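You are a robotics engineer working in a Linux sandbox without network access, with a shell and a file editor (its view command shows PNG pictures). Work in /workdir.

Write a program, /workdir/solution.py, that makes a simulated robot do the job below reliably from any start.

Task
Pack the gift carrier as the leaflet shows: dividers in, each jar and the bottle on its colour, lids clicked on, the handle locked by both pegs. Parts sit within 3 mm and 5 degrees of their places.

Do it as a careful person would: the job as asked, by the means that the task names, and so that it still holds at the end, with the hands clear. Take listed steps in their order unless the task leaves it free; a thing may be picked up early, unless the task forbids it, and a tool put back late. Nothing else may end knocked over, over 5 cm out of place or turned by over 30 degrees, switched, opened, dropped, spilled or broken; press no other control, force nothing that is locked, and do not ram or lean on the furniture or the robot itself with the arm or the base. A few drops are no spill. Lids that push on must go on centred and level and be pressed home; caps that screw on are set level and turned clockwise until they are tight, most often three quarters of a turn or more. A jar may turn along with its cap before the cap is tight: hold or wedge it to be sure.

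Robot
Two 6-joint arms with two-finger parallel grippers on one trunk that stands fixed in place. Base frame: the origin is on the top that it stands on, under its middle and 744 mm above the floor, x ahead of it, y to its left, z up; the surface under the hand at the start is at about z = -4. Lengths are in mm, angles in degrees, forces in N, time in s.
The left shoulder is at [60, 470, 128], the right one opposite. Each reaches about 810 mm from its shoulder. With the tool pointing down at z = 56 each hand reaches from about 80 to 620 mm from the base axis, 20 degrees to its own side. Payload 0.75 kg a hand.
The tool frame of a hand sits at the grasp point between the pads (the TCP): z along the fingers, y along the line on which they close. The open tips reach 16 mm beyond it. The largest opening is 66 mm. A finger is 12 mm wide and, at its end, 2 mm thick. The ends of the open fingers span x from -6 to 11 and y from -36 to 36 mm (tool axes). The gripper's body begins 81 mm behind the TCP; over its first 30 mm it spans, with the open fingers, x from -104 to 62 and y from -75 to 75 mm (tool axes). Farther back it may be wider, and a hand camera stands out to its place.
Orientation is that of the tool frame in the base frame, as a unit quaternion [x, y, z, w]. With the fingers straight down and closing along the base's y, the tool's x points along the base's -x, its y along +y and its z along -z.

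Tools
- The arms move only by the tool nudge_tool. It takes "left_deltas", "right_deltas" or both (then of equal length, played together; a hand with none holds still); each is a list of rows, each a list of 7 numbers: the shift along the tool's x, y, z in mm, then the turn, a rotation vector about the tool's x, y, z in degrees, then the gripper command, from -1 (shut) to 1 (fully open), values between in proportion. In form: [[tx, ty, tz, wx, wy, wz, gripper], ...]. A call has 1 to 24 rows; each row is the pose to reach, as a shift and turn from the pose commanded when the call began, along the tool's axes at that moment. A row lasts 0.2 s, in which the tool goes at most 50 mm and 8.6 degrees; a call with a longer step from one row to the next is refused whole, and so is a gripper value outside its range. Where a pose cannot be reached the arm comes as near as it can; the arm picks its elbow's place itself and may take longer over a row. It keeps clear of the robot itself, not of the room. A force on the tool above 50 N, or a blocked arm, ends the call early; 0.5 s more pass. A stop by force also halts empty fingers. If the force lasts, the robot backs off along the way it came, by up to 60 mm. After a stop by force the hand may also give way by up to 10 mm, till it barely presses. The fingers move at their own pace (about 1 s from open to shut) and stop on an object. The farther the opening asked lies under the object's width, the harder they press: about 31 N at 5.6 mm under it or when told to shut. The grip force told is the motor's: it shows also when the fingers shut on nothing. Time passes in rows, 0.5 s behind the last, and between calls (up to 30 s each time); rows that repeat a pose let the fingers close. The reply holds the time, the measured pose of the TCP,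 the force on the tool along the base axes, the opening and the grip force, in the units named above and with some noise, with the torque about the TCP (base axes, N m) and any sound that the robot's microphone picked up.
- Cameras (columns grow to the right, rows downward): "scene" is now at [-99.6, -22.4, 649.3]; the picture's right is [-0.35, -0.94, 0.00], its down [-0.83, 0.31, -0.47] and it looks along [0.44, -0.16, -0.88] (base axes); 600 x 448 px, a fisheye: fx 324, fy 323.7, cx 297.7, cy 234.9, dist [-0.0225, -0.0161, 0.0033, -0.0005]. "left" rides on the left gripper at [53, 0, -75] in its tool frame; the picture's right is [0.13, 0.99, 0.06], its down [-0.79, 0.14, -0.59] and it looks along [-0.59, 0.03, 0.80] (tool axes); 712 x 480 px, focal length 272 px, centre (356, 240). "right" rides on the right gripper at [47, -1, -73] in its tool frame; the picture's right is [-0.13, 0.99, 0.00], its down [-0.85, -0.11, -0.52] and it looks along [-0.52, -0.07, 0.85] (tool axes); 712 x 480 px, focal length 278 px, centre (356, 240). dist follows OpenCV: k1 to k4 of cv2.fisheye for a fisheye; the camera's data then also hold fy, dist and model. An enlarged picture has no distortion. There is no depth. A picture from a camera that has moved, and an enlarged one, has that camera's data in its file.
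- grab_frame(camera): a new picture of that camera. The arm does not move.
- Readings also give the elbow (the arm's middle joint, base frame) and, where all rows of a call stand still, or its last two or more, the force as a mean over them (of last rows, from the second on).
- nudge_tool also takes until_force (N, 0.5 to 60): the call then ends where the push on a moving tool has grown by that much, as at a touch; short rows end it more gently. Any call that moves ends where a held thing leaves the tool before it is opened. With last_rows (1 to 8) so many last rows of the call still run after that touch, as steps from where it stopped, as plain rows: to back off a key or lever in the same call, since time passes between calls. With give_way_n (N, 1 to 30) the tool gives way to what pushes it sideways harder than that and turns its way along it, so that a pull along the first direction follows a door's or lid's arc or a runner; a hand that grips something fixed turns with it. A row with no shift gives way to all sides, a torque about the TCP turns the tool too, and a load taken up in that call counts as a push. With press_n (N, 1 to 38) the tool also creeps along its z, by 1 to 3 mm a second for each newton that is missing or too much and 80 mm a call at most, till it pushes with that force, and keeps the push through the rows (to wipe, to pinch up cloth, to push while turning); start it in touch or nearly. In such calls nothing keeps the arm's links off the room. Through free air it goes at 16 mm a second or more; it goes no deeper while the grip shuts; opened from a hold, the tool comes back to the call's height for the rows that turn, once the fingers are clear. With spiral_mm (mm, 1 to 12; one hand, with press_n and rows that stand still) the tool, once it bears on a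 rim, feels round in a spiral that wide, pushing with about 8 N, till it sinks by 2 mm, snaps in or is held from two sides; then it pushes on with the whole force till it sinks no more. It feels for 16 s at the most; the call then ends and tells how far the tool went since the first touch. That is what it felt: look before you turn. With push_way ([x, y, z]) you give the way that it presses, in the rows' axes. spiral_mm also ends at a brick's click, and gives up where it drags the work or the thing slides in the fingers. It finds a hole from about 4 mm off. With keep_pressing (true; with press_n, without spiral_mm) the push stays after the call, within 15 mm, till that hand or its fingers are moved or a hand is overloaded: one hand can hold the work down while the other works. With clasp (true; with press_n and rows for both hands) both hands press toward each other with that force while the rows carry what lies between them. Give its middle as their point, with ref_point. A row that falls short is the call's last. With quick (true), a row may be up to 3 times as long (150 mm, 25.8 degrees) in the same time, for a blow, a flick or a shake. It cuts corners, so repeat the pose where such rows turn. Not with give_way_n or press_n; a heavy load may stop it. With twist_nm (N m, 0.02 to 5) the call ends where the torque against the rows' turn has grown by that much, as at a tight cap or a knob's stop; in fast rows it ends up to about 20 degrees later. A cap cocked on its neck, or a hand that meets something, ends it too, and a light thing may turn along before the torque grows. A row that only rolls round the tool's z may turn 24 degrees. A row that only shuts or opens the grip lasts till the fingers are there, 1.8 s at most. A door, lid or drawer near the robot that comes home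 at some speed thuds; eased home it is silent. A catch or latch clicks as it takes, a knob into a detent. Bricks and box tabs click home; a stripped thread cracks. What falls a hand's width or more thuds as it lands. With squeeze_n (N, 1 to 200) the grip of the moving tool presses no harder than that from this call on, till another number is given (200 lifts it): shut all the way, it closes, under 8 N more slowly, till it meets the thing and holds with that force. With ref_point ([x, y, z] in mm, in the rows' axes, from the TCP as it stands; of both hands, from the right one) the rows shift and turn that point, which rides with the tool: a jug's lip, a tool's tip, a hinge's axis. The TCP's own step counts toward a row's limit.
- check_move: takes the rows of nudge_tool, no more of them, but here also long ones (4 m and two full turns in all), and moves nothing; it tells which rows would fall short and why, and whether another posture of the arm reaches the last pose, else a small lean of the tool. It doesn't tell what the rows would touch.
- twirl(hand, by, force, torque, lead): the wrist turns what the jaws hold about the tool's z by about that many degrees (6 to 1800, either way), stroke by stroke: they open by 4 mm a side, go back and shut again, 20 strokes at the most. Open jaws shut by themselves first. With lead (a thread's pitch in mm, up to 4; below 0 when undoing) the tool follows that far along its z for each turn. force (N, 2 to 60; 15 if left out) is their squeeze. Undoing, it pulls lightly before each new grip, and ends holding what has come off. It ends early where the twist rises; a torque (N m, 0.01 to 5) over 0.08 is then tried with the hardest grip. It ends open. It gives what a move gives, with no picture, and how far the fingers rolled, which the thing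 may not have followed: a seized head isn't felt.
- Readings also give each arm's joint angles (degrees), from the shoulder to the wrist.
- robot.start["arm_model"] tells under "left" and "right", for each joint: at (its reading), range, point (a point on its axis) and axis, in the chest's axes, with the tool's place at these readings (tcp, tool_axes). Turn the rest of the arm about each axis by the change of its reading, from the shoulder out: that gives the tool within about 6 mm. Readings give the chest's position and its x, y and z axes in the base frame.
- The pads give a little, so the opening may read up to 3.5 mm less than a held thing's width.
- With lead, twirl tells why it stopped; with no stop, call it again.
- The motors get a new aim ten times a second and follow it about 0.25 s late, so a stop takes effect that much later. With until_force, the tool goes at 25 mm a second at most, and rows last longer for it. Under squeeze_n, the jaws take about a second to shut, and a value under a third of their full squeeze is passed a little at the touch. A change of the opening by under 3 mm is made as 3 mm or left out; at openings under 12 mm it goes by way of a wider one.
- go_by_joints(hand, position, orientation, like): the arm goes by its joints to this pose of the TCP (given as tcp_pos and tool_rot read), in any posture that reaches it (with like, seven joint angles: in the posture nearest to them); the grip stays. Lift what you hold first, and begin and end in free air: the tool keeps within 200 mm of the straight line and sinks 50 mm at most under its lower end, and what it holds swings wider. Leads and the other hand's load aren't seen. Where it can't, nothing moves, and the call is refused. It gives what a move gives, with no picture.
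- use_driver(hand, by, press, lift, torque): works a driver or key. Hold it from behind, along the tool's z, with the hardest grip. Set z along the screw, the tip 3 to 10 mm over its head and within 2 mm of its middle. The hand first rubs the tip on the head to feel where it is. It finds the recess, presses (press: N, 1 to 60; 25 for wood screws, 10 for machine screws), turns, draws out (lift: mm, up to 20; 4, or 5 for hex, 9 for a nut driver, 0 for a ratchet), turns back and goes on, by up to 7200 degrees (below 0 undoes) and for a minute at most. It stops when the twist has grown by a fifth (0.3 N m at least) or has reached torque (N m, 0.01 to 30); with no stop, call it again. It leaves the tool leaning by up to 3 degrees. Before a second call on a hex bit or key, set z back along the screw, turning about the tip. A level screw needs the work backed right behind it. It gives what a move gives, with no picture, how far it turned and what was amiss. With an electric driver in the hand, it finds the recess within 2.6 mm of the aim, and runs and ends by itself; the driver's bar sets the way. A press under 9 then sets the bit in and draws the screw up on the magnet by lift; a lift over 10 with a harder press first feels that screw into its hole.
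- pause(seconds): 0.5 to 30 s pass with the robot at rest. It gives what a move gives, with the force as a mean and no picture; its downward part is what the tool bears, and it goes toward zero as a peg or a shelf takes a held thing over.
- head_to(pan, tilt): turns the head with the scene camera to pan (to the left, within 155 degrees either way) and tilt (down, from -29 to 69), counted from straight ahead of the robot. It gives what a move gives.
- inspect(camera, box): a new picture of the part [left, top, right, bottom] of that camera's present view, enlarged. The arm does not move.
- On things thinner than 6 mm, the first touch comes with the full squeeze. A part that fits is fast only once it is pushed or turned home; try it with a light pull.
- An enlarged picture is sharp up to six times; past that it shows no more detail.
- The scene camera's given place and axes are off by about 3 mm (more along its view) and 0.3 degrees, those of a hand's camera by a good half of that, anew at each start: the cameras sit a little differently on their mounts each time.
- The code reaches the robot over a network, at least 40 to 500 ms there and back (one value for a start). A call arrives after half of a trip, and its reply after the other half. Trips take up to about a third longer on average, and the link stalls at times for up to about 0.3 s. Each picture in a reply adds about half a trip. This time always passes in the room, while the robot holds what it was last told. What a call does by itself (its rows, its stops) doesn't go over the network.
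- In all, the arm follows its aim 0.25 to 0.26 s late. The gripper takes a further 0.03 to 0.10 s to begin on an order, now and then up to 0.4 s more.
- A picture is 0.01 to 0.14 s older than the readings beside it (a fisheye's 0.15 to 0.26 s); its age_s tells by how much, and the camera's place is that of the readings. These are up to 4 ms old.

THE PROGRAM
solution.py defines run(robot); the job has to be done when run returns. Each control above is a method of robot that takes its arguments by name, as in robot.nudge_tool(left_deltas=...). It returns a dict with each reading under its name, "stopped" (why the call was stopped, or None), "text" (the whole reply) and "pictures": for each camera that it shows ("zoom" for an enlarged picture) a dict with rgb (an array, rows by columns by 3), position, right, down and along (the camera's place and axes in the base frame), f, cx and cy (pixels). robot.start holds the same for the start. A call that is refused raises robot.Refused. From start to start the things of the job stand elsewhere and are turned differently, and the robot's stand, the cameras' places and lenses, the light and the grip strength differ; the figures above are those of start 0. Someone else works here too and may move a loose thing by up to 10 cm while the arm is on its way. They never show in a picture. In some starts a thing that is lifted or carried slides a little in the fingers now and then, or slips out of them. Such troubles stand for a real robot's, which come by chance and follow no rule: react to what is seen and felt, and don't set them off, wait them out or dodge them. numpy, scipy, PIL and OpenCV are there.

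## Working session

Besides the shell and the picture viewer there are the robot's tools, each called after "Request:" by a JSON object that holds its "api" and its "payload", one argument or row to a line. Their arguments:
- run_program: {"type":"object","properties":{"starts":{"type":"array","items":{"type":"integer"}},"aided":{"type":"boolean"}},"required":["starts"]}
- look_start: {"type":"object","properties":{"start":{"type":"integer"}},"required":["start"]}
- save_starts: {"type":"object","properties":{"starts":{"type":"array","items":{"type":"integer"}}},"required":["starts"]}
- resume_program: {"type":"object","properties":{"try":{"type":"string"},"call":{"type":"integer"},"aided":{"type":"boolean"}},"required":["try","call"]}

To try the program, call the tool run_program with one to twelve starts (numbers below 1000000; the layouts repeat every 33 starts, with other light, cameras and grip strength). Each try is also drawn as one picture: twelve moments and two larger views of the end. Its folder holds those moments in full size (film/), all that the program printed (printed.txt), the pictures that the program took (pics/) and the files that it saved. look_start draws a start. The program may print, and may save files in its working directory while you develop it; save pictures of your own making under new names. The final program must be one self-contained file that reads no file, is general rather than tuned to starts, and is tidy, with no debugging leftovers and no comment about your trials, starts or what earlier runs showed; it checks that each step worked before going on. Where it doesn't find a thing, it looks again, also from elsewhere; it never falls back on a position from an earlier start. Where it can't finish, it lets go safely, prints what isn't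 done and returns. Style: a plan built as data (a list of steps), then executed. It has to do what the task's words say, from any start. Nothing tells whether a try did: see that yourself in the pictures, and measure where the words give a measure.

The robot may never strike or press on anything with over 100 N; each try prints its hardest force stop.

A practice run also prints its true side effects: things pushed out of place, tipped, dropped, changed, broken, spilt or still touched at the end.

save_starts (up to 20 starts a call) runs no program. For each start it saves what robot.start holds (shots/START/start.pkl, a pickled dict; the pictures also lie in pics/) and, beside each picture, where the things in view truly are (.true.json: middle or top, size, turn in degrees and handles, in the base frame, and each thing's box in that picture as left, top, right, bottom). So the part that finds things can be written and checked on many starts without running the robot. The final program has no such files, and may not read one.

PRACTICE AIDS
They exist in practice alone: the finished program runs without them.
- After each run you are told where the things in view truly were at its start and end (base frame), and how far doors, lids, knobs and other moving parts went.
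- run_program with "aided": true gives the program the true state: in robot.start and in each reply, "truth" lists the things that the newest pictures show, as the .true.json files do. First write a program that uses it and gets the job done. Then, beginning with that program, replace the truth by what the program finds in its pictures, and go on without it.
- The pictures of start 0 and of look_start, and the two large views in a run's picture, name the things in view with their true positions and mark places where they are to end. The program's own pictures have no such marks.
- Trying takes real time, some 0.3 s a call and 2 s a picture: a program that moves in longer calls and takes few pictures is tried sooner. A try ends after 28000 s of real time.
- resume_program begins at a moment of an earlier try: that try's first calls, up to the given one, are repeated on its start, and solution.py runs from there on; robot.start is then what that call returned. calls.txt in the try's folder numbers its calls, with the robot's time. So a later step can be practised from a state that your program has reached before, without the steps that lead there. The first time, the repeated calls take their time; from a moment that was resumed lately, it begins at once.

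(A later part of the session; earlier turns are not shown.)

```bash
cd /workdir && for d in runs/046_start58 runs/048_* runs/050_* runs/051_*; do echo "== $d"; grep "MEASURED peg" $d/log.txt | head -n -2 | cut -c1-130; done | head -130
```

```text
== runs/046_start58
 613   855      MEASURED peg 0.2 1.5 [-0.15  0.11 -1.09] [ 0.14 -1.51 -0.16] seat [-111, 0]
 617   858     MEASURED peg 0.4 0.8 [-0.40  0.12 -0.96] [-0.20 -0.61 -0.49] seat [-111, 0]
 669   940      MEASURED peg 1.7 6.6 [ 1.68  0.46 -0.09] [-0.15 -6.60 -0.58] seat [111, 0]
 673   942     MEASURED peg 1.7 6.2 [ 1.64  0.52 -0.31] [-0.50 -6.11 -1.13] seat [111, 0]
== runs/048_start53
 599  1098      MEASURED peg 0.6 0.7 [-0.54 -0.35 -1.17] [ 0.22 -0.40 -0.50] seat [-123, 0]
 603  1102     MEASURED peg 0.6 0.7 [-0.53 -0.35 -1.26] [ 0.31  0.33 -0.55] seat [-123, 0]
 653  1209      MEASURED peg 0.8 5.3 [ 0.46  0.60 -0.45] [-0.16 -5.28  0.77] seat [123, 0]
 657  1214     MEASURED peg 0.8 5.5 [ 0.41  0.71 -0.23] [-0.75 -5.42  0.71] seat [123, 0]
== runs/048_start54
 572   718      MEASURED peg 0.5 2.0 [-0.25 -0.38 -1.04] [-0.02 -2.02 -0.30] seat [-123, 0]
 576   720     MEASURED peg 0.6 7.5 [-0.46 -0.40 -0.25] [ 0.55 -7.44 -0.03] seat [-123, 0]
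 606   756      MEASURED peg 0.8 4.8 [ 0.50 -0.58 -0.53] [ 0.26 -4.78  0.76] seat [123, 0]
 610   758     MEASURED peg 0.8 4.8 [ 0.56 -0.50 -0.21] [ 0.97 -4.71  0.52] seat [123, 0]
== runs/048_start55
 635   800      MEASURED peg 0.3 1.0 [-0.26 -0.06 -1.26] [-0.40 -0.12 -0.90] seat [-121, 0]
 639   802     MEASURED peg 0.4 6.4 [-0.33 -0.17 -0.37] [-0.39 -6.39 -0.69] seat [-121, 0]
 672   842      MEASURED peg 0.6 5.1 [ 0.40  0.46 -0.64] [ 0.29 -5.08  0.42] seat [121, 0]
 676   845     MEASURED peg 0.5 4.8 [ 0.33  0.39 -0.58] [ 0.43 -4.76  0.25] seat [121, 0]
== runs/048_start57
 570   780      MEASURED peg 0.7 3.1 [-0.48  0.50 -0.63] [ 0.19 -3.09 -0.55] seat [-122, 0]
 574   782     MEASURED peg 0.5 7.4 [-0.28  0.47 -0.13] [ 0.20 -7.43 -0.20] seat [-122, 0]
 624   850      MEASURED peg 0.4 2.1 [ 0.32  0.16 -1.38] [ 0.38 -2.01 -0.63] seat [122, 0]
 628   852     MEASURED peg 0.5 2.2 [ 0.41  0.31 -1.37] [ 0.00 -2.04 -0.76] seat [122, 0]
== runs/048_start59
 554   732      MEASURED peg 0.9 4.3 [-0.55 -0.66 -1.63] [ 0.19 -4.21  0.58] seat [-127, 0]
 558   734     MEASURED peg 0.8 4.3 [-0.66 -0.45 -1.37] [ 0.12 -4.23  0.70] seat [-127, 0]
 589   781      MEASURED peg 0.4 4.5 [ 0.40  0.08 -0.72] [ 0.18 -4.52  0.16] seat [127, 0]
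 593   783     MEASURED peg 0.4 4.5 [ 0.41  0.09 -0.56] [-0.05 -4.50  0.34] seat [127, 0]
== runs/048_start60
 605   915      MEASURED peg 1.0 0.9 [-0.84 -0.62 -0.76] [-0.14 -0.58 -0.67] seat [-111, 0]
 609   918     MEASURED peg 1.3 2.0 [-1.08 -0.70 -0.32] [-1.30 -0.93 -1.18] seat [-111, 0]
 720  1133      MEASURED peg 0.6 5.5 [ 0.15  0.53 -0.68] [ 0.29 -5.45  0.56] seat [111, 0]
 724  1136     MEASURED peg 0.5 5.2 [ 0.25  0.47 -0.58] [-0.31 -5.01  1.21] seat [111, 0]
== runs/048_start61
 563   884      MEASURED peg 0.3 2.7 [-0.14 -0.26 -1.10] [ 0.99 -2.45  0.37] seat [-121, 0]
 567   887     MEASURED peg 0.3 2.0 [-0.07 -0.29 -1.13] [ 0.69 -1.90  0.12] seat [-121, 0]
 616   974      MEASURED peg 0.8 6.0 [ 0.56  0.63 -0.13] [ 0.48 -5.96 -0.37] seat [121, 0]
 620   977     MEASURED peg 0.8 5.9 [ 0.57  0.59  0.02] [ 0.51 -5.89 -0.14] seat [121, 0]
== runs/048_start62
 563   888      MEASURED peg 0.6 0.8 [-0.46 -0.41 -1.09] [ 0.25 -0.55 -0.53] seat [-119, 0]
 567   891     MEASURED peg 0.7 1.4 [-0.44 -0.60 -1.44] [ 0.15  0.95 -0.98] seat [-119, 0]
 596   933      MEASURED peg 0.6 4.0 [ 0.20 -0.59 -0.86] [-0.47 -3.92  0.39] seat [119, 0]
 600   937     MEASURED peg 0.7 3.7 [ 0.26 -0.60 -0.86] [-0.46 -3.66  0.63] seat [119, 0]
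== runs/048_start89
 580   745      MEASURED peg 0.8 2.4 [-0.72  0.33 -0.70] [ 0.37 -2.36 -0.36] seat [-115, 0]
 584   747     MEASURED peg 0.5 7.2 [-0.42  0.31 -0.22] [ 1.16 -7.11 -0.00] seat [-115, 0]
 634   823      MEASURED peg 0.4 3.8 [ 0.34  0.30 -0.73] [-0.11 -3.75  0.57] seat [115, 0]
 638   825     MEASURED peg 0.3 4.9 [ 0.32 -0.04 -0.54] [ 0.80 -4.48  1.88] seat [115, 0]
== runs/048_start91
 588   906      MEASURED peg 0.4 0.6 [-0.35  0.06 -1.11] [ 0.45 -0.37 -0.22] seat [-111, 0]
 592   908     MEASURED peg 0.4 1.1 [-0.41  0.04 -1.28] [ 0.79  0.74 -0.18] seat [-111, 0]
 675  1046      MEASURED peg 0.3 4.5 [ 0.19  0.19 -0.49] [-0.99 -4.30 -0.65] seat [111, 0]
 679  1049     MEASURED peg 0.2 5.1 [ 0.22  0.07 -0.37] [-1.56 -4.82  0.04] seat [111, 0]
== runs/050_start100
 572   815      MEASURED peg 0.6 1.8 [ 0.51 -0.25 -1.46] [ 0.99 -1.46  0.10] seat [-115, 0]
 576   817     MEASURED peg 0.3 8.7 [-0.27 -0.19  0.06] [ 0.92 -8.62  0.44] seat [-115, 0]
 621   893      MEASURED peg 0.8 5.1 [ 0.36  0.72 -0.55] [ 0.08 -5.06 -0.03] seat [115, 0]
 625   896     MEASURED peg 0.8 5.4 [ 0.33  0.78 -0.36] [-0.57 -5.32  0.32] seat [115, 0]
== runs/050_start101
 583   746      MEASURED peg 0.5 1.6 [-0.21 -0.43 -1.15] [ 0.29 -1.56 -0.19] seat [-124, 0]
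 587   748     MEASURED peg 0.8 6.5 [-0.52 -0.61 -0.40] [-0.13 -6.49 -0.24] seat [-124, 0]
 618   785      MEASURED peg 0.7 5.1 [ 0.33 -0.57 -0.70] [-0.59 -4.93  1.17] seat [124, 0]
 622   788     MEASURED peg 0.7 5.1 [ 0.30 -0.68 -0.48] [ 0.33 -4.95  1.32] seat [124, 0]
== runs/050_start102
 552   806      MEASURED peg 0.5 1.0 [ 0.13 -0.50 -1.47] [-0.10  0.64 -0.72] seat [-108, 0]
 556   808     MEASURED peg 0.6 0.8 [ 0.21 -0.51 -1.43] [-0.58  0.17 -0.51] seat [-108, 0]
 592   861      MEASURED peg 0.2 5.7 [ 0.24 -0.08 -0.53] [ 1.23 -5.54  0.08] seat [108, 0]
 596   864     MEASURED peg 0.4 5.3 [ 0.30 -0.22 -0.39] [ 0.71 -5.26  0.13] seat [108, 0]
== runs/050_start103
 572   731      MEASURED peg 0.6 1.5 [-0.27  0.53 -1.24] [ 0.35 -1.47  0.03] seat [-117, 0]
 576   733     MEASURED peg 0.7 1.1 [-0.28  0.62 -1.33] [ 0.96 -0.59  0.08] seat [-117, 0]
 622   789      MEASURED peg 0.7 1.0 [ 0.47 -0.57 -1.56] [-0.49 -0.63  0.68] seat [117, 0]
 626   791     MEASURED peg 0.7 1.9 [ 0.46 -0.53 -1.29] [ 0.87 -1.53  0.81] seat [117, 0]
== runs/050_start104
 584   734      MEASURED peg 0.4 1.7 [-0.36  0.25 -0.98] [ 0.06 -1.72  0.01] seat [-122, 0]
 588   736     MEASURED peg 0.5 7.3 [-0.43  0.30 -0.16] [ 0.19 -7.33  0.52] seat [-122, 0]
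 637   819      MEASURED peg 0.6 5.4 [ 0.60 -0.03 -0.35] [ 0.01 -5.35 -0.33] seat [122, 0]
 641   821     MEASURED peg 0.5 5.7 [ 0.49  0.10 -0.10] [-0.49 -5.72 -0.12] seat [122, 0]
== runs/050_start105
 580   739      MEASURED peg 0.5 0.7 [-0.22  0.47 -1.17] [ 0.48 -0.53 -0.06] seat [-109, 0]
 584   741     MEASURED peg 0.6 0.8 [-0.39  0.44 -1.26] [ 0.43  0.55 -0.31] seat [-109, 0]
 631   817      MEASURED peg 0.5 5.4 [ 0.49 -0.14 -0.46] [-0.80 -5.32 -0.28] seat [109, 0]
 635   819     MEASURED peg 0.5 5.8 [ 0.44 -0.24 -0.22] [-1.30 -5.66  0.36] seat [109, 0]
== runs/050_start106
 611   859      MEASURED peg 0.3 2.2 [-0.22 -0.19 -0.86] [ 0.17 -2.19 -0.02] seat [-108, 0]
 615   862     MEASURED peg 0.4 7.8 [-0.36 -0.10  0.03] [ 0.46 -7.75  0.53] seat [-108, 0]
 666   963      MEASURED peg 0.5 4.8 [ 0.40  0.28 -0.55] [ 0.85 -4.69  0.62] seat [108, 0]
 670   966     MEASURED peg 0.5 4.4 [ 0.41  0.28 -0.48] [ 0.22 -4.29  0.98] seat [108, 0]
== runs/050_start107
 610   795      MEASURED peg 0.7 1.3 [ 0.04  0.68 -1.46] [ 1.09 -0.71  0.07] seat [-120, 0]
 614   797     MEASURED peg 0.7 1.5 [-0.22  0.70 -1.59] [ 1.41  0.57  0.06] seat [-120, 0]
 681   908      MEASURED peg 0.4 4.4 [ 0.38 -0.14 -0.77] [ 0.12 -4.41  0.42] seat [120, 0]
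 685   910     MEASURED peg 0.3 4.6 [ 0.33 -0.10 -0.56] [-0.58 -4.47  1.01] seat [120, 0]
== runs/050_start108
 595   732      MEASURED peg 0.4 1.7 [-0.35 -0.27 -1.17] [-0.83 -1.53  0.01] seat [-117, 0]
 599   735     MEASURED peg 0.2 6.8 [-0.07 -0.21 -0.65] [-0.27 -6.80  0.53] seat [-117, 0]
 629   774      MEASURED peg 0.5 2.7 [ 0.53 -0.12 -1.23] [ 2.53 -0.47  0.69] seat [117, 0]
 633   776     MEASURED peg 0.7 1.1 [ 0.48  0.53 -0.89] [ 0.15 -0.72  0.80] seat [117, 0]
== runs/050_start93
 577   758      MEASURED peg 1.1 1.1 [-1.14  0.02 -0.53] [ 0.13 -0.88 -0.60] seat [-111, 0]
 581   761     MEASURED peg 1.2 0.8 [-1.16  0.01 -0.48] [-0.14 -0.41 -0.70] seat [-111, 0]
 633   855      MEASURED peg 0.5 5.6 [ 0.26  0.42 -0.52] [-0.01 -5.61  0.29] seat [111, 0]
 637   857     MEASURED peg 0.7 5.8 [ 0.24  0.65 -0.54] [-1.66 -5.58  0.25] seat [111, 0]
== runs/050_start99
 645  1174      MEASURED peg 0.5 0.7 [-0.47 -0.10 -0.96] [ 0.25 -0.60  0.11] seat [-115, 0]
 649  1178     MEASURED peg 0.6 0.6 [-0.59 -0.24 -0.85] [-0.28 -0.04 -0.57] seat [-115, 0]
 682  1233      MEASURED peg 0.7 3.9 [ 0.40 -0.54 -0.80] [-0.23 -3.76  1.09] seat [115, 0]
 686  1238     MEASURED peg 0.9 4.1 [ 0.38 -0.77 -0.75] [ 0.54 -3.68  1.83] seat [115, 0]
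== runs/051_start109
 575   967      MEASURED peg 0.7 1.6 [-0.34  0.57 -1.00] [ 0.46 -1.28 -0.83] seat [-115, 0]
 579   970     MEASURED peg 0.6 7.5 [-0.32  0.48 -0.15] [ 0.21 -7.43 -0.48] seat [-115, 0]
 627  1066      MEASURED peg 0.8 4.6 [ 0.43 -0.68 -0.70] [ 0.03 -4.48  0.96] seat [115, 0]
 631  1070     MEASURED peg 0.6 4.7 [ 0.36 -0.47 -0.41] [-0.98 -4.47  1.11] seat [115, 0]
== runs/051_start110
 589   886      MEASURED peg 0.8 3.0 [-0.77  0.35 -0.49] [-0.01 -2.92 -0.73] seat [-110, 0]
 593   888     MEASURED peg 0.5 7.4 [-0.44  0.18 -0.14] [ 0.07 -7.37 -0.65] seat [-110, 0]
 621   930      MEASURED peg 0.5 0.9 [ 0.45 -0.28 -1.62] [ 0.57 -0.40  0.61] seat [110, 0]
 625   933     MEASURED peg 0.6 2.1 [ 0.47 -0.33 -1.40] [ 1.32 -1.28  1.01] seat [110, 0]
== runs/051_start111
 621   904      MEASURED peg 0.6 2.3 [-0.45 -0.41 -1.04] [-0.11 -2.30 -0.03] seat [-126, 0]
 625   907     MEASURED peg 0.8 0.9 [-0.60 -0.60 -1.33] [-0.24 -0.15 -0.87] seat [-126, 0]
 676   992      MEASURED peg 0.4 5.1 [ 0.27  0.33 -0.72] [-0.06 -5.04  0.41] seat [126, 0]
 680   994     MEASURED peg 0.5 4.9 [ 0.28  0.45 -0.61] [-0.67 -4.86  0.11] seat [126, 0]
== runs/051_start112
 648   891      MEASURED peg 0.7 1.4 [-0.59 -0.28 -0.88] [ 0.21 -1.35 -0.03] seat [-116, 0]
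 652   893     MEASURED peg 0.7 1.2 [-0.62 -0.29 -0.91] [ 0.14 -1.24 -0.11] seat [-116, 0]
 684   936      MEASURED peg 0.5 1.6 [ 0.47 -0.07 -1.43] [ 1.48 -0.57  0.36] seat [116, 0]
 688   938     MEASURED peg 0.5 1.1 [ 0.49  0.20 -1.47] [-0.50 -0.92 -0.23] seat [116, 0]
```

```bash
cd /workdir && python3 build.py dev && sed -n 1,110p src/g_ways.py
```

```text
2554 lines
# ---------------------------------------------------------------- choosing holds and ways

# For each kind: where the finger tips may hold it (x, z, turn, width between the pads, cost), the heights over its
# seat at which it meets a narrow mouth, the way out of the seat along its own axes, and its play at a mouth.
Part = namedtuple("Part", "holds mouths out play")
PARTS = {
    "long divider": Part([(x, 18, 0, 8, abs(x) / 50) for x in (0, -12, 12)], [34], EZ, 0.5),
    "short divider": Part([(x, 18, 0, 8, abs(x) / 50) for x in (-20, 20, -32, 32)], [34, 16.6], EZ, 0.5),
    "jar": Part([(0, 37.5, 0, 44, 0)], [34], EZ, 2.0),
    "bottle": Part([(0, 44, 0, 44, 0)], [34], EZ, 2.0),
    "lid": Part([(0, 4, 0, 45, 0)], [11.5], EZ, 0.6),
    "handle": Part([(x, 113, 0, 24, abs(x) / 50) for x in (0, -30, 30)], [36], EZ, 0.6),
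    "peg": Part([(-11, 3, 0, 16, 0.2), (-11, 3, 180, 16, 0.2), (-14, 3, 0, 16, 3), (-14, 3, 180, 16, 3),
                 (0, 3, 90, 38.5, 1.5), (0, 3, 270, 38.5, 1.5)], [20.6], -EX, 0.8),
}
TILTS = (0, 12, -12, 16, 20, 24, -24, 28, 33, -33, 40, -40, 48, -48)
TIP = PAD + 4 * EZ
ROOM_TO_TAKE, ROOM_TO_LEAVE, ROOM_IN_NOTCH = 12.0, 7.0, 5.0
MEETING_HEIGHT = 170.0

# A hold: the tool's pose in the part's frame, the width between the pads, how much wider they may open,
# and whether the part can be seated with it.
Hold = namedtuple("Hold", "cost T width room seats", defaults=[False])
# A carry: the like poses of a hold in which a thing is taken and is left, and where it is left.
Carry = namedtuple("Carry", "cost arm thing hold taken left place")


def upright_holds(kind, scale):
    for (x, z, yaw, width, cost), tilt in itertools.product(PARTS[kind].holds, TILTS):
        height = z * scale + 4 * np.cos(tilt * RAD) + 5.5 * abs(np.sin(tilt * RAD))
        pads = pose(down(yaw, tilt), (x * scale, 0, height))
        yield Hold(cost + (tilt / 30) ** 2 / 2, pads @ shift(*-PAD), width * scale, ROOM_TO_TAKE, seats=True)


def rescue_holds(kind, scale):
    """Holds for a fallen part: slanting ones, with which a quarter turn round the pads stands it up,
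    and square ones, to shift it or to hold it out to the other hand."""
    flat = [down(90, 90) @ rz(90) @ ry(tilt) for tilt in (0, 25, -25)]
    tips = {
        "long divider": [*((down(90, tilt), (0, -1.2, 24), 50.4, ROOM_IN_NOTCH) for tilt in (45, 90)),
                         *((R, (x, 0.3, 17), 34, ROOM_TO_TAKE) for R in flat for x in (0, -55, 55, -75, 75))],
        "short divider": [*((down(90, 90), (x, -1, 6), 55.7, ROOM_IN_NOTCH) for x in (-32.6, 32.6)),
                          *((R, (x, 0.3, 17), 34, ROOM_TO_TAKE) for R in flat for x in (-22, 22, -45, 45))],
        "handle": [*((down(90, tilt), (x, 6, 58), 6, ROOM_TO_TAKE) for x in (-109, 109) for tilt in (45, 90)),
                   *((R, (x, 5, 119), 13, ROOM_TO_TAKE) for R in flat for x in (0, -40, 40))],
        "jar": [(down(0, tilt), (9, 0, 26), 44, ROOM_TO_TAKE) for tilt in (36, 45, 54, 72, 90, 110, 135)],
        "bottle": [(down(0, tilt), (9, 0, 32), 44, ROOM_TO_TAKE) for tilt in (36, 45, 54, 72, 90, 110, 135)],
        "lid": [(down(0, tilt), (3, 0, z), 45, ROOM_TO_TAKE) for tilt, z in ((45, 6), (90, 7), (135, 9))],
        "peg": [*((down(0, -tilt), (-13, 0, 6.5), 16, ROOM_TO_TAKE) for tilt in (45, 75, -75)),
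                *((down(0, -tilt), (6, 0, 6.5), 7.5, ROOM_TO_TAKE - 1) for tilt in (0, 45, 60, 75))],
    }
    for (R, tip, width, room), roll in itertools.product(tips[kind], (0, 180)):
        T = pose(R @ rz(roll), np.multiply(tip, scale)) @ shift(*-TIP)
        yield Hold(2 * (ROOM_TO_TAKE - room), T, width * scale, room)


def opening_at(scene, hold, T):
    """How wide the fingers open to take a part at T: in the carrier there is less room."""
    cramped = scene.carrier.shape.distance(apply(inv(scene.carrier.W), [T[:3, 3]]))[0] < 5
    return min(hold.width + hold.room, hold.width + ROOM_TO_LEAVE if cramped else OPEN)


def tightness(gaps):
    """A cost of the gaps round the hand at nine stages of its way, from the hold outward."""
    return np.where(gaps > 0.6, (5, 4, 3, 4, 5, 6, 6, 6, 6) / np.clip(gaps, 0.6, 25), np.inf).sum(-1)


def like_grips(thing, hold, T):
    """The like poses of a hold on a part at T, and their costs.
    A peg that lies flat may be taken askew by its head, since the pads square it up."""
    if thing.kind != "peg" or hold.width > 20 or thing.fallen or not np.allclose(T, thing.W):
        return np.array(turned(360, KINDS[thing.kind].period, hold.T)), hold.cost
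    skews, pads = np.array([0, -14, 14]), shift(*apply(hold.T, PAD))
    return np.array([pads @ pose(rz(skew)) @ inv(pads) @ hold.T for skew in skews]), hold.cost + abs(skews) / 5


def reach_cost(scene, arm, thing, hold, T, seated=False, ignore=()):
    """The cost of the best of the like poses of a hold on a part at T, and that pose; one tried before costs more.
    The hand comes down from above, and at a seat it goes the last stroke the way the part goes in."""
    part, (grips, cost) = PARTS[thing.kind], like_grips(thing, hold, T)
    up = np.array([[retreat(grip)] for grip in T @ grips])
    back = T[:3, :3] @ part.out * (part.mouths[0] + 12) if seated else 45 * up
    poses = np.repeat((T @ grips)[:, None], 9, axis=1)
    poses[..., :3, 3] += back * np.c_[[0, 1, 2, 3, 3, 3, 3, 3, 3]] / 3 + up * np.c_[[0, 0, 0, 0, 14, 30, 55, 80, 110]]
    joints = arm.joints(poses[:, [0, 3, 5]])
    cost = cost + strain(arm.side, joints, (6, 6, 1.5)).mean(1)
    for earlier in arm.tried:
        cost += 4 * (norm((poses[:, 0] - earlier) * (100, 100, 100, 1), axis=(1, 2)) < 15)
    best, points = (np.inf, None), hand_points(opening_at(scene, hold, T))
    least = cost + tightness((poses[..., 2, :3] @ points.T).min(-1) + poses[..., 2, 3] - scene.level)
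    for i in np.argsort(least):
        if least[i] + 0.3 < best[0]:
            as_read = np.array([forward(arm.side, q) for q in joints[i]])
            total = (cost[i] + crowding(arm.side, as_read, points, 104).mean()
                     + tightness(scene.clearance(poses[i], points, [thing, arm.tool, *ignore])))
            best = (total, grips[i]) if total < best[0] else best
    return best


def reach_costs(scene, thing, T, seated=False, ignore=(), like=()):
    """Cost, pose, arm and hold, for each arm and each hold of a part at T.
    Holds that are impossible in all of the like lists are not looked at."""
    holds = [*upright_holds(thing.kind, scene.scale), *(rescue_holds(thing.kind, scene.scale) if thing.fallen else ())]
    now, entries = np.allclose(T, thing.W), []
    if not now:
        ignore = [*ignore, *(arm.tool for arm in scene.arms)]
    for i, (arm, hold) in enumerate(itertools.product(scene.arms, holds)):
        useless = now and arm.held or seated and not hold.seats or like and all(np.isinf(each[i][0]) for each in like)
        cost, grip = (np.inf, None) if useless else reach_cost(scene, arm, thing, hold, T, seated, ignore)
        entries.append((cost, grip, arm, hold))
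```

Request:
{"api": "run_program", "payload": {
  "starts": [122,124,157,190,223],
  "aided": true
}}

```text
start 122: the program ran to its end; ended at 1012 s after 671 calls; force stops 0; side effects: none; picture: runs/053_start122/film.png
truly, at the start (base frame, mm): gift carrier middle [283.0, 40.0, 13.0], turned -93.0 degrees; long divider middle [349.0, 275.0, 12.0], turned -65.0 degrees; short divider middle [313.0, 258.0, 12.0], turned 116.0 degrees; short divider middle [278.0, 241.0, 12.0], turned 116.0 degrees; star anise jar middle [493.0, -294.0, 22.0], turned -120.0 degrees; cinnamon jar middle [374.0, -216.0, 22.0], turned -100.0 degrees; cardamom jar middle [431.0, -291.0, 22.0], turned -138.0 degrees; clove jar middle [426.0, -161.0, 22.0], turned -142.0 degrees; coriander jar middle [250.0, -283.0, 22.0], turned -127.0 degrees; fish sauce bottle middle [330.0, -155.0, 38.0], turned -100.0 degrees; carrying handle middle [447.0, 208.0, 53.0], turned -88.0 degrees; locking peg middle [119.0, -355.0, -1.0], turned -68.0 degrees; locking peg middle [279.0, 388.0, -1.0], turned 72.0 degrees; jar lid middle [213.0, -134.0, -1.0], turned -79.0 degrees; jar lid middle [162.0, -163.0, -1.0], turned -76.0 degrees; jar lid middle [117.0, 321.0, -1.0], turned 102.0 degrees
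truly, at the end (base frame, mm): gift carrier middle [283.0, 40.0, 13.0], turned -93.0 degrees; long divider middle [283.0, 40.0, 18.0], turned -93.0 degrees; short divider middle [284.0, 69.0, 18.0], turned 177.0 degrees; short divider middle [281.0, 11.0, 18.0], turned 177.0 degrees; star anise jar middle [256.0, 101.0, 32.0], turned -77.0 degrees; cinnamon jar middle [253.0, 42.0, 32.0], turned -132.0 degrees; cardamom jar middle [251.0, -17.0, 32.0], turned -117.0 degrees; clove jar middle [316.0, 97.0, 32.0], turned 178.0 degrees; coriander jar middle [309.0, -20.0, 32.0], turned -129.0 degrees; fish sauce bottle middle [312.0, 39.0, 47.0], turned -103.0 degrees; carrying handle middle [283.0, 40.0, 61.0], turned -93.0 degrees; locking peg middle [289.0, 156.0, 18.0], turned 87.0 degrees; locking peg middle [277.0, -76.0, 18.0], turned -93.0 degrees; jar lid middle [251.0, -17.0, 59.0], turned -97.0 degrees; jar lid middle [253.0, 42.0, 59.0], turned -109.0 degrees; jar lid middle [316.0, 97.0, 59.0], turned 99.0 degrees
check of the cells: jar 1 is 2.3 mm and 0.0 degrees off its place
The carrier is packed and its handle is locked.
calls 671 cpu 88

start 124: the program ran to its end; ended at 898 s after 657 calls; force stops 0; side effects: none; picture: runs/053_start124/film.png
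truly, at the start (base frame, mm): gift carrier middle [173.0, 80.0, 13.0], turned -82.0 degrees; long divider middle [233.0, 296.0, 12.0], turned 79.0 degrees; short divider middle [196.0, 303.0, 12.0], turned 79.0 degrees; short divider middle [135.0, 311.0, 9.0], turned 80.0 degrees; star anise jar middle [255.0, -173.0, 22.0], turned -63.0 degrees; cinnamon jar middle [205.0, -370.0, 22.0], turned -77.0 degrees; clove jar middle [255.0, -112.0, 22.0], turned -104.0 degrees; cardamom jar middle [240.0, -306.0, 22.0], turned -112.0 degrees; coriander jar middle [327.0, -251.0, 22.0], turned -75.0 degrees; fish sauce bottle middle [395.0, -182.0, 37.0], turned -121.0 degrees; carrying handle middle [306.0, 194.0, 52.0], turned -94.0 degrees; locking peg middle [-42.0, 332.0, 0.0], turned 75.0 degrees; locking peg middle [344.0, 409.0, 0.0], turned 89.0 degrees; jar lid middle [72.0, -101.0, 0.0], turned -44.0 degrees; jar lid middle [62.0, -257.0, 0.0], turned -127.0 degrees; jar lid middle [16.0, -303.0, 0.0], turned 0.0 degrees
truly, at the end (base frame, mm): gift carrier middle [173.0, 79.0, 13.0], turned -83.0 degrees; long divider middle [173.0, 79.0, 18.0], turned -83.0 degrees; short divider middle [176.0, 51.0, 18.0], turned -173.0 degrees; short divider middle [170.0, 107.0, 18.0], turned 7.0 degrees; star anise jar middle [137.0, 132.0, 31.0], turned -48.0 degrees; cinnamon jar middle [145.0, 75.0, 31.0], turned 178.0 degrees; clove jar middle [152.0, 18.0, 31.0], turned -112.0 degrees; cardamom jar middle [193.0, 138.0, 31.0], turned -59.0 degrees; coriander jar middle [208.0, 26.0, 31.0], turned -61.0 degrees; fish sauce bottle middle [202.0, 83.0, 46.0], turned -106.0 degrees; carrying handle middle [173.0, 78.0, 60.0], turned -83.0 degrees; locking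 peg middle [159.0, 190.0, 19.0], turned 97.0 degrees; locking peg middle [188.0, -32.0, 19.0], turned -83.0 degrees; jar lid middle [152.0, 18.0, 58.0], turned -68.0 degrees; jar lid middle [208.0, 26.0, 58.0], turned -166.0 degrees; jar lid middle [193.0, 138.0, 58.0], turned -166.0 degrees
peg 2: the peg has shifted too far in the fingers
The carrier is packed and its handle is locked.
calls 657 cpu 97

start 157: the program ran to its end; ended at 1020 s after 694 calls; force stops 0; side effects: none; picture: runs/053_start157/film.png
truly, at the start (base frame, mm): gift carrier middle [173.0, 80.0, 13.0], turned -82.0 degrees; long divider middle [233.0, 296.0, 12.0], turned 79.0 degrees; short divider middle [196.0, 303.0, 12.0], turned 79.0 degrees; short divider middle [135.0, 311.0, 9.0], turned 80.0 degrees; star anise jar middle [255.0, -173.0, 22.0], turned -63.0 degrees; cinnamon jar middle [205.0, -370.0, 22.0], turned -77.0 degrees; clove jar middle [255.0, -112.0, 22.0], turned -104.0 degrees; cardamom jar middle [240.0, -306.0, 22.0], turned -112.0 degrees; coriander jar middle [327.0, -251.0, 22.0], turned -75.0 degrees; fish sauce bottle middle [395.0, -182.0, 37.0], turned -121.0 degrees; carrying handle middle [306.0, 194.0, 52.0], turned -94.0 degrees; locking peg middle [-42.0, 332.0, 0.0], turned 75.0 degrees; locking peg middle [344.0, 409.0, 0.0], turned 89.0 degrees; jar lid middle [72.0, -101.0, 0.0], turned -44.0 degrees; jar lid middle [62.0, -257.0, 0.0], turned -127.0 degrees; jar lid middle [16.0, -303.0, 0.0], turned 0.0 degrees
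truly, at the end (base frame, mm): gift carrier middle [173.0, 80.0, 13.0], turned -82.0 degrees; long divider middle [173.0, 81.0, 18.0], turned -82.0 degrees; short divider middle [176.0, 52.0, 18.0], turned -173.0 degrees; short divider middle [169.0, 108.0, 18.0], turned 8.0 degrees; star anise jar middle [137.0, 133.0, 31.0], turned -47.0 degrees; cinnamon jar middle [145.0, 76.0, 31.0], turned 178.0 degrees; clove jar middle [152.0, 20.0, 31.0], turned -111.0 degrees; cardamom jar middle [194.0, 141.0, 31.0], turned -59.0 degrees; coriander jar middle [208.0, 27.0, 31.0], turned -60.0 degrees; fish sauce bottle middle [200.0, 83.0, 46.0], turned -114.0 degrees; carrying handle middle [173.0, 80.0, 60.0], turned -82.0 degrees; locking peg middle [158.0, 193.0, 18.0], turned 97.0 degrees; locking peg middle [187.0, -30.0, 19.0], turned -82.0 degrees; jar lid middle [152.0, 20.0, 58.0], turned -81.0 degrees; jar lid middle [208.0, 27.0, 58.0], turned -165.0 degrees; jar lid middle [194.0, 141.0, 58.0], turned -163.0 degrees
peg 2: the peg has shifted too far in the fingers
The carrier is packed and its handle is locked.
calls 694 cpu 96

start 190: the program ran to its end; ended at 987 s after 685 calls; force stops 0; side effects: none; picture: runs/053_start190/film.png
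truly, at the start (base frame, mm): gift carrier middle [173.0, 80.0, 13.0], turned -82.0 degrees; long divider middle [233.0, 296.0, 12.0], turned 79.0 degrees; short divider middle [196.0, 303.0, 12.0], turned 79.0 degrees; short divider middle [135.0, 311.0, 9.0], turned 80.0 degrees; star anise jar middle [255.0, -173.0, 22.0], turned -63.0 degrees; cinnamon jar middle [205.0, -370.0, 22.0], turned -77.0 degrees; clove jar middle [255.0, -112.0, 22.0], turned -104.0 degrees; cardamom jar middle [240.0, -306.0, 22.0], turned -112.0 degrees; coriander jar middle [327.0, -251.0, 22.0], turned -75.0 degrees; fish sauce bottle middle [395.0, -182.0, 37.0], turned -121.0 degrees; carrying handle middle [306.0, 194.0, 52.0], turned -94.0 degrees; locking peg middle [-42.0, 332.0, 0.0], turned 75.0 degrees; locking peg middle [344.0, 409.0, 0.0], turned 89.0 degrees; jar lid middle [72.0, -101.0, 0.0], turned -44.0 degrees; jar lid middle [62.0, -257.0, 0.0], turned -127.0 degrees; jar lid middle [16.0, -303.0, 0.0], turned 0.0 degrees
truly, at the end (base frame, mm): gift carrier middle [174.0, 77.0, 13.0], turned -83.0 degrees; long divider middle [174.0, 77.0, 18.0], turned 97.0 degrees; short divider middle [178.0, 48.0, 18.0], turned 7.0 degrees; short divider middle [171.0, 105.0, 18.0], turned 7.0 degrees; star anise jar middle [138.0, 130.0, 31.0], turned -63.0 degrees; cinnamon jar middle [146.0, 72.0, 31.0], turned 176.0 degrees; clove jar middle [153.0, 16.0, 31.0], turned -113.0 degrees; cardamom jar middle [196.0, 138.0, 31.0], turned -71.0 degrees; coriander jar middle [209.0, 25.0, 31.0], turned -61.0 degrees; fish sauce bottle middle [202.0, 80.0, 46.0], turned -114.0 degrees; carrying handle middle [174.0, 76.0, 60.0], turned -83.0 degrees; locking peg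 middle [160.0, 187.0, 19.0], turned 97.0 degrees; locking peg middle [188.0, -34.0, 19.0], turned -83.0 degrees; jar lid middle [153.0, 16.0, 58.0], turned -68.0 degrees; jar lid middle [209.0, 25.0, 58.0], turned -166.0 degrees; jar lid middle [196.0, 138.0, 58.0], turned -157.0 degrees
short divider 2: the left arm was stopped: stopped in row 5 (left hand): the held thing left the tool; the commanded pose is now the measured one
The carrier is packed and its handle is locked.
calls 685 cpu 100

start 223: the program ran to its end; ended at 1020 s after 738 calls; force stops 0; side effects: none; picture: runs/053_start223/film.png
truly, at the start (base frame, mm): gift carrier middle [173.0, 80.0, 13.0], turned -82.0 degrees; long divider middle [233.0, 296.0, 12.0], turned 79.0 degrees; short divider middle [196.0, 303.0, 12.0], turned 79.0 degrees; short divider middle [135.0, 311.0, 9.0], turned 80.0 degrees; star anise jar middle [255.0, -173.0, 22.0], turned -63.0 degrees; cinnamon jar middle [205.0, -370.0, 22.0], turned -77.0 degrees; clove jar middle [255.0, -112.0, 22.0], turned -104.0 degrees; cardamom jar middle [240.0, -306.0, 22.0], turned -112.0 degrees; coriander jar middle [327.0, -251.0, 22.0], turned -75.0 degrees; fish sauce bottle middle [395.0, -182.0, 37.0], turned -121.0 degrees; carrying handle middle [306.0, 194.0, 52.0], turned -94.0 degrees; locking peg middle [-42.0, 332.0, 0.0], turned 75.0 degrees; locking peg middle [344.0, 409.0, 0.0], turned 89.0 degrees; jar lid middle [72.0, -101.0, 0.0], turned -44.0 degrees; jar lid middle [62.0, -257.0, 0.0], turned -127.0 degrees; jar lid middle [16.0, -303.0, 0.0], turned 0.0 degrees
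truly, at the end (base frame, mm): gift carrier middle [174.0, 72.0, 13.0], turned -83.0 degrees; long divider middle [175.0, 72.0, 18.0], turned -83.0 degrees; short divider middle [178.0, 43.0, 18.0], turned -173.0 degrees; short divider middle [171.0, 100.0, 18.0], turned 7.0 degrees; star anise jar middle [139.0, 123.0, 31.0], turned -45.0 degrees; cinnamon jar middle [145.0, 66.0, 31.0], turned -146.0 degrees; clove jar middle [153.0, 12.0, 31.0], turned -120.0 degrees; cardamom jar middle [195.0, 131.0, 31.0], turned -59.0 degrees; coriander jar middle [210.0, 20.0, 31.0], turned -68.0 degrees; fish sauce bottle middle [201.0, 76.0, 46.0], turned -107.0 degrees; carrying handle middle [174.0, 72.0, 60.0], turned -83.0 degrees; locking peg middle [160.0, 184.0, 18.0], turned 96.0 degrees; locking peg middle [187.0, -39.0, 19.0], turned -83.0 degrees; jar lid middle [145.0, 66.0, 58.0], turned -84.0 degrees; jar lid middle [153.0, 12.0, 58.0], turned -164.0 degrees; jar lid middle [210.0, 20.0, 58.0], turned -113.0 degrees
lid 5: the lid is not where it was seen
The carrier is packed and its handle is locked.
calls 738 cpu 102
```

```bash
cd /workdir && for s in 124 157 190 223; do echo "=== $s"; awk '/>perform peg 2/{f=1} f' runs/053_start$s/log.txt | grep -E ">take|>pin_in|rel |SETBACK|MEASURED peg|>set_down|>hold_out" | cut -c1-200; done
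```

```text
=== 124
 569   772   >take left peg@[-41, 332, -8] cost 20.1 tilt 33 [300.0, 150.0] q[-118, 7, 137, -6, 69, -9]
 577   794   >set_down left
 582   806      rel [-0.47 -1.09 12.11 -0.26 -0.28 -0.06] pads [-0.74  0.10  2.65  0.04 -0.44  0.11] fix [-0.00  0.00  0.00 -0.00  0.00  0.00]
 588   814   >take left peg@[300, 148, -8] cost 12.4 tilt 12 seat q[-55, 13, 118, 5, 37, -15]
 597   828   >pin_in left
 602   838      rel [-30.04   1.32   5.18  -0.51 -23.36   0.44] pads [  0.12   0.00  -1.47   0.77 -23.41  -0.42] fix [-0.10  0.36  0.29 -0.00  0.03  0.02]
 602   838    SETBACK the peg has shifted too far in the fingers
 611   844    >set_down left
 614   849       rel [-0.53 -0.18 14.98 -0.20  2.48 -0.18] pads [  0.23   0.05  -1.92   0.84 -21.16  -0.43] fix [ 0.00  0.00  0.00  0.00  0.00 -0.00]
 620   857   >take left peg@[300, 210, -7] cost 11.6 tilt 12 seat q[-48, 6, 129, 2, 34, -5]
 626   868   >pin_in left
 630   872      rel [-32.04   1.28   0.31  -0.30  -0.22  -0.01] pads [-0.05  0.06 -0.27  0.46 -0.31 -0.12] fix [ 0.37  0.33  0.03 -0.01 -0.01 -0.02]
 636   876      rel [-17.25   0.60  -2.03  -0.28   1.38  -0.01] pads [-0.49  0.09  0.64  0.68  0.20 -0.16] fix [ 0.40  0.47  0.21 -0.01  0.02 -0.00]
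 649   890      MEASURED peg 0.2 4.6 [ 0.22  0.08 -0.48] [-0.65 -4.55 -0.55] seat [110, 0]
 653   893     MEASURED peg 0.3 5.0 [ 0.25  0.04 -0.35] [-1.05 -4.92 -0.31] seat [110, 0]
 657   898     MEASURED peg 0.6 0.3 [-0.44 -0.47 -1.34] [-0.01  0.30  0.18] seat [-110, 0]
 657   898     MEASURED peg 0.5 3.5 [ 0.35 -0.33 -1.07] [ 0.00 -3.53  0.04] seat [110, 0]
=== 157
 587   862   >take left peg@[-41, 332, -8] cost 20.1 tilt 33 [300.0, 150.0] q[-118, 7, 136, -6, 69, -9]
 597   887   >set_down left
 602   899      rel [-1.62  0.71 11.81 -0.13 -2.43  0.64] pads [-1.69 -0.05  3.86  0.42 -2.30 -0.16] fix [ 0.00  0.00 -0.00  0.00 -0.00 -0.00]
 608   907   >take left peg@[298, 151, -8] cost 12.3 tilt 12 seat q[-55, 13, 119, 5, 37, -14]
 618   923   >pin_in left
 623   934      rel [-30.37   2.20   3.68   1.82 -19.03   1.26] pads [  0.05  -0.05  -0.24  -1.89 -19.09  -0.57] fix [-0.65 -0.24 -0.21  0.01 -0.01  0.01]
 623   934    SETBACK the peg has shifted too far in the fingers
 632   940    >set_down left
 635   947       rel [-0.02 -1.74 14.98 -0.23  1.42 -0.47] pads [ -0.01  -0.07  -0.32  -1.95 -17.74  -0.58] fix [-0.00  0.00  0.00  0.00  0.00 -0.00]
 641   955   >take left peg@[299, 209, -7] cost 11.5 tilt 12 seat q[-48, 6, 129, 2, 34, -4]
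 649   968   >pin_in left
 653   972      rel [-29.56  -0.23  -0.90  -1.85  -2.38  -0.27] pads [-0.56 -0.05  1.72  1.90 -2.20  0.05] fix [-0.11 -0.34 -0.47 -0.00 -0.03  0.01]
 659   978      rel [-13.63  -0.12   0.37   0.24  -1.23  -0.26] pads [-0.54 -0.01  1.40  1.87 -3.61  0.10] fix [-0.07 -0.01 -0.31 -0.01 -0.03  0.00]
 670   991      MEASURED peg 3.0 4.5 [ 2.96 -0.41 -1.03] [ 0.23 -4.48  0.53] seat [110, 0]
 678  1001      MEASURED peg 2.3 3.9 [ 2.22 -0.42 -0.83] [ 0.06 -3.94  0.18] seat [110, 0]
 686  1011      MEASURED peg 2.0 4.8 [ 1.95 -0.44 -0.55] [-0.18 -4.83  0.12] seat [110, 0]
 690  1014     MEASURED peg 2.0 4.8 [ 1.95 -0.21 -0.61] [-0.99 -4.57 -0.89] seat [110, 0]
 694  1019     MEASURED peg 0.6 0.3 [-0.18  0.54 -1.33] [-0.14  0.02  0.28] seat [-110, 0]
 694  1019     MEASURED peg 2.0 5.4 [ 1.94 -0.34 -0.80] [-0.35 -5.28 -0.91] seat [110, 0]
=== 190
 628   890   >take left peg@[-40, 332, -8] cost 18.4 tilt 24 [330.0, 0.0] q[-119, 0, 142, -5, 62, -11]
 636   912   >set_down left
 641   924      rel [ 0.29  1.19 11.78 -0.10 -1.82  0.33] pads [-0.56  0.13  2.79  0.20 -2.04 -0.17] fix [ 0.00 -0.00 -0.00  0.00 -0.00  0.00]
 647   932   >take left peg@[330, -1, -8] cost 11.0 tilt 16 seat q[-67, 52, 50, 16, 85, -115]
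 653   944   >pin_in left
 659   959      rel [-29.09   1.42  -1.19   0.19  -1.97   0.55] pads [-0.75  0.27  2.36 -0.15 -2.12 -0.20] fix [-0.49 -0.07 -0.39  0.01 -0.01  0.05]
 664   963      rel [-12.67   0.57  -0.44   0.39   0.29   0.11] pads [-0.94  0.24  2.39 -0.44 -1.88 -0.54] fix [-0.64  0.03 -0.45  0.00  0.01  0.02]
 677   978      MEASURED peg 0.7 5.9 [ 0.37  0.63 -0.28] [-0.62 -5.82 -0.34] seat [110, 0]
 681   980     MEASURED peg 0.7 5.8 [ 0.38  0.61 -0.12] [-0.47 -5.75 -0.21] seat [110, 0]
 685   986     MEASURED peg 0.6 0.2 [-0.45  0.45 -1.21] [ 0.02  0.09 -0.18] seat [-110, 0]
 685   986     MEASURED peg 0.6 4.4 [ 0.43  0.38 -0.76] [ 0.11 -4.37 -0.52] seat [110, 0]
=== 223
 665   914   >take left peg@[-41, 332, -8] cost 20.1 tilt 33 [300.0, 150.0] q[-118, 7, 137, -7, 69, -9]
 673   936   >set_down left
 678   949      rel [-1.34  0.91 12.21 -0.28 -1.15  0.39] pads [-0.85  0.09  2.55  0.28 -0.95 -0.05] fix [ 0.00  0.00 -0.00 -0.00 -0.00  0.00]
 684   956   >take left peg@[301, 148, -8] cost 12.8 tilt 12 seat q[-55, 14, 118, 5, 37, -14]
 692   970   >pin_in left
 696   975      rel [-30.64   2.30   0.17   0.21  -0.30   0.08] pads [-0.09  0.06  0.18 -0.10 -0.23 -0.14] fix [-0.25 -0.34 -0.25  0.00 -0.03 -0.01]
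 702   980      rel [-12.85  -0.78   0.19   0.15  -2.68   0.25] pads [-0.16  0.15  0.41 -0.39 -3.10 -0.09] fix [-0.29 -0.06 -0.20 -0.00 -0.02 -0.00]
 714   994      MEASURED peg 2.6 4.7 [ 2.52  0.47 -0.99] [-0.02 -4.71  0.50] seat [110, 0]
 722  1003      MEASURED peg 2.1 4.1 [ 2.10  0.30 -0.79] [ 0.25 -4.03 -0.60] seat [110, 0]
 730  1012      MEASURED peg 1.4 3.4 [ 1.40  0.19 -1.03] [ 0.15 -3.42 -0.42] seat [110, 0]
 734  1014     MEASURED peg 1.6 4.3 [ 1.51  0.34 -0.76] [-0.22 -4.18 -1.11] seat [110, 0]
 738  1019     MEASURED peg 0.5 0.4 [-0.50 -0.06 -1.16] [-0.42  0.05  0.13] seat [-110, 0]
 738  1019     MEASURED peg 1.5 3.3 [ 1.52  0.27 -1.19] [ 0.13 -3.11 -1.10] seat [110, 0]
```

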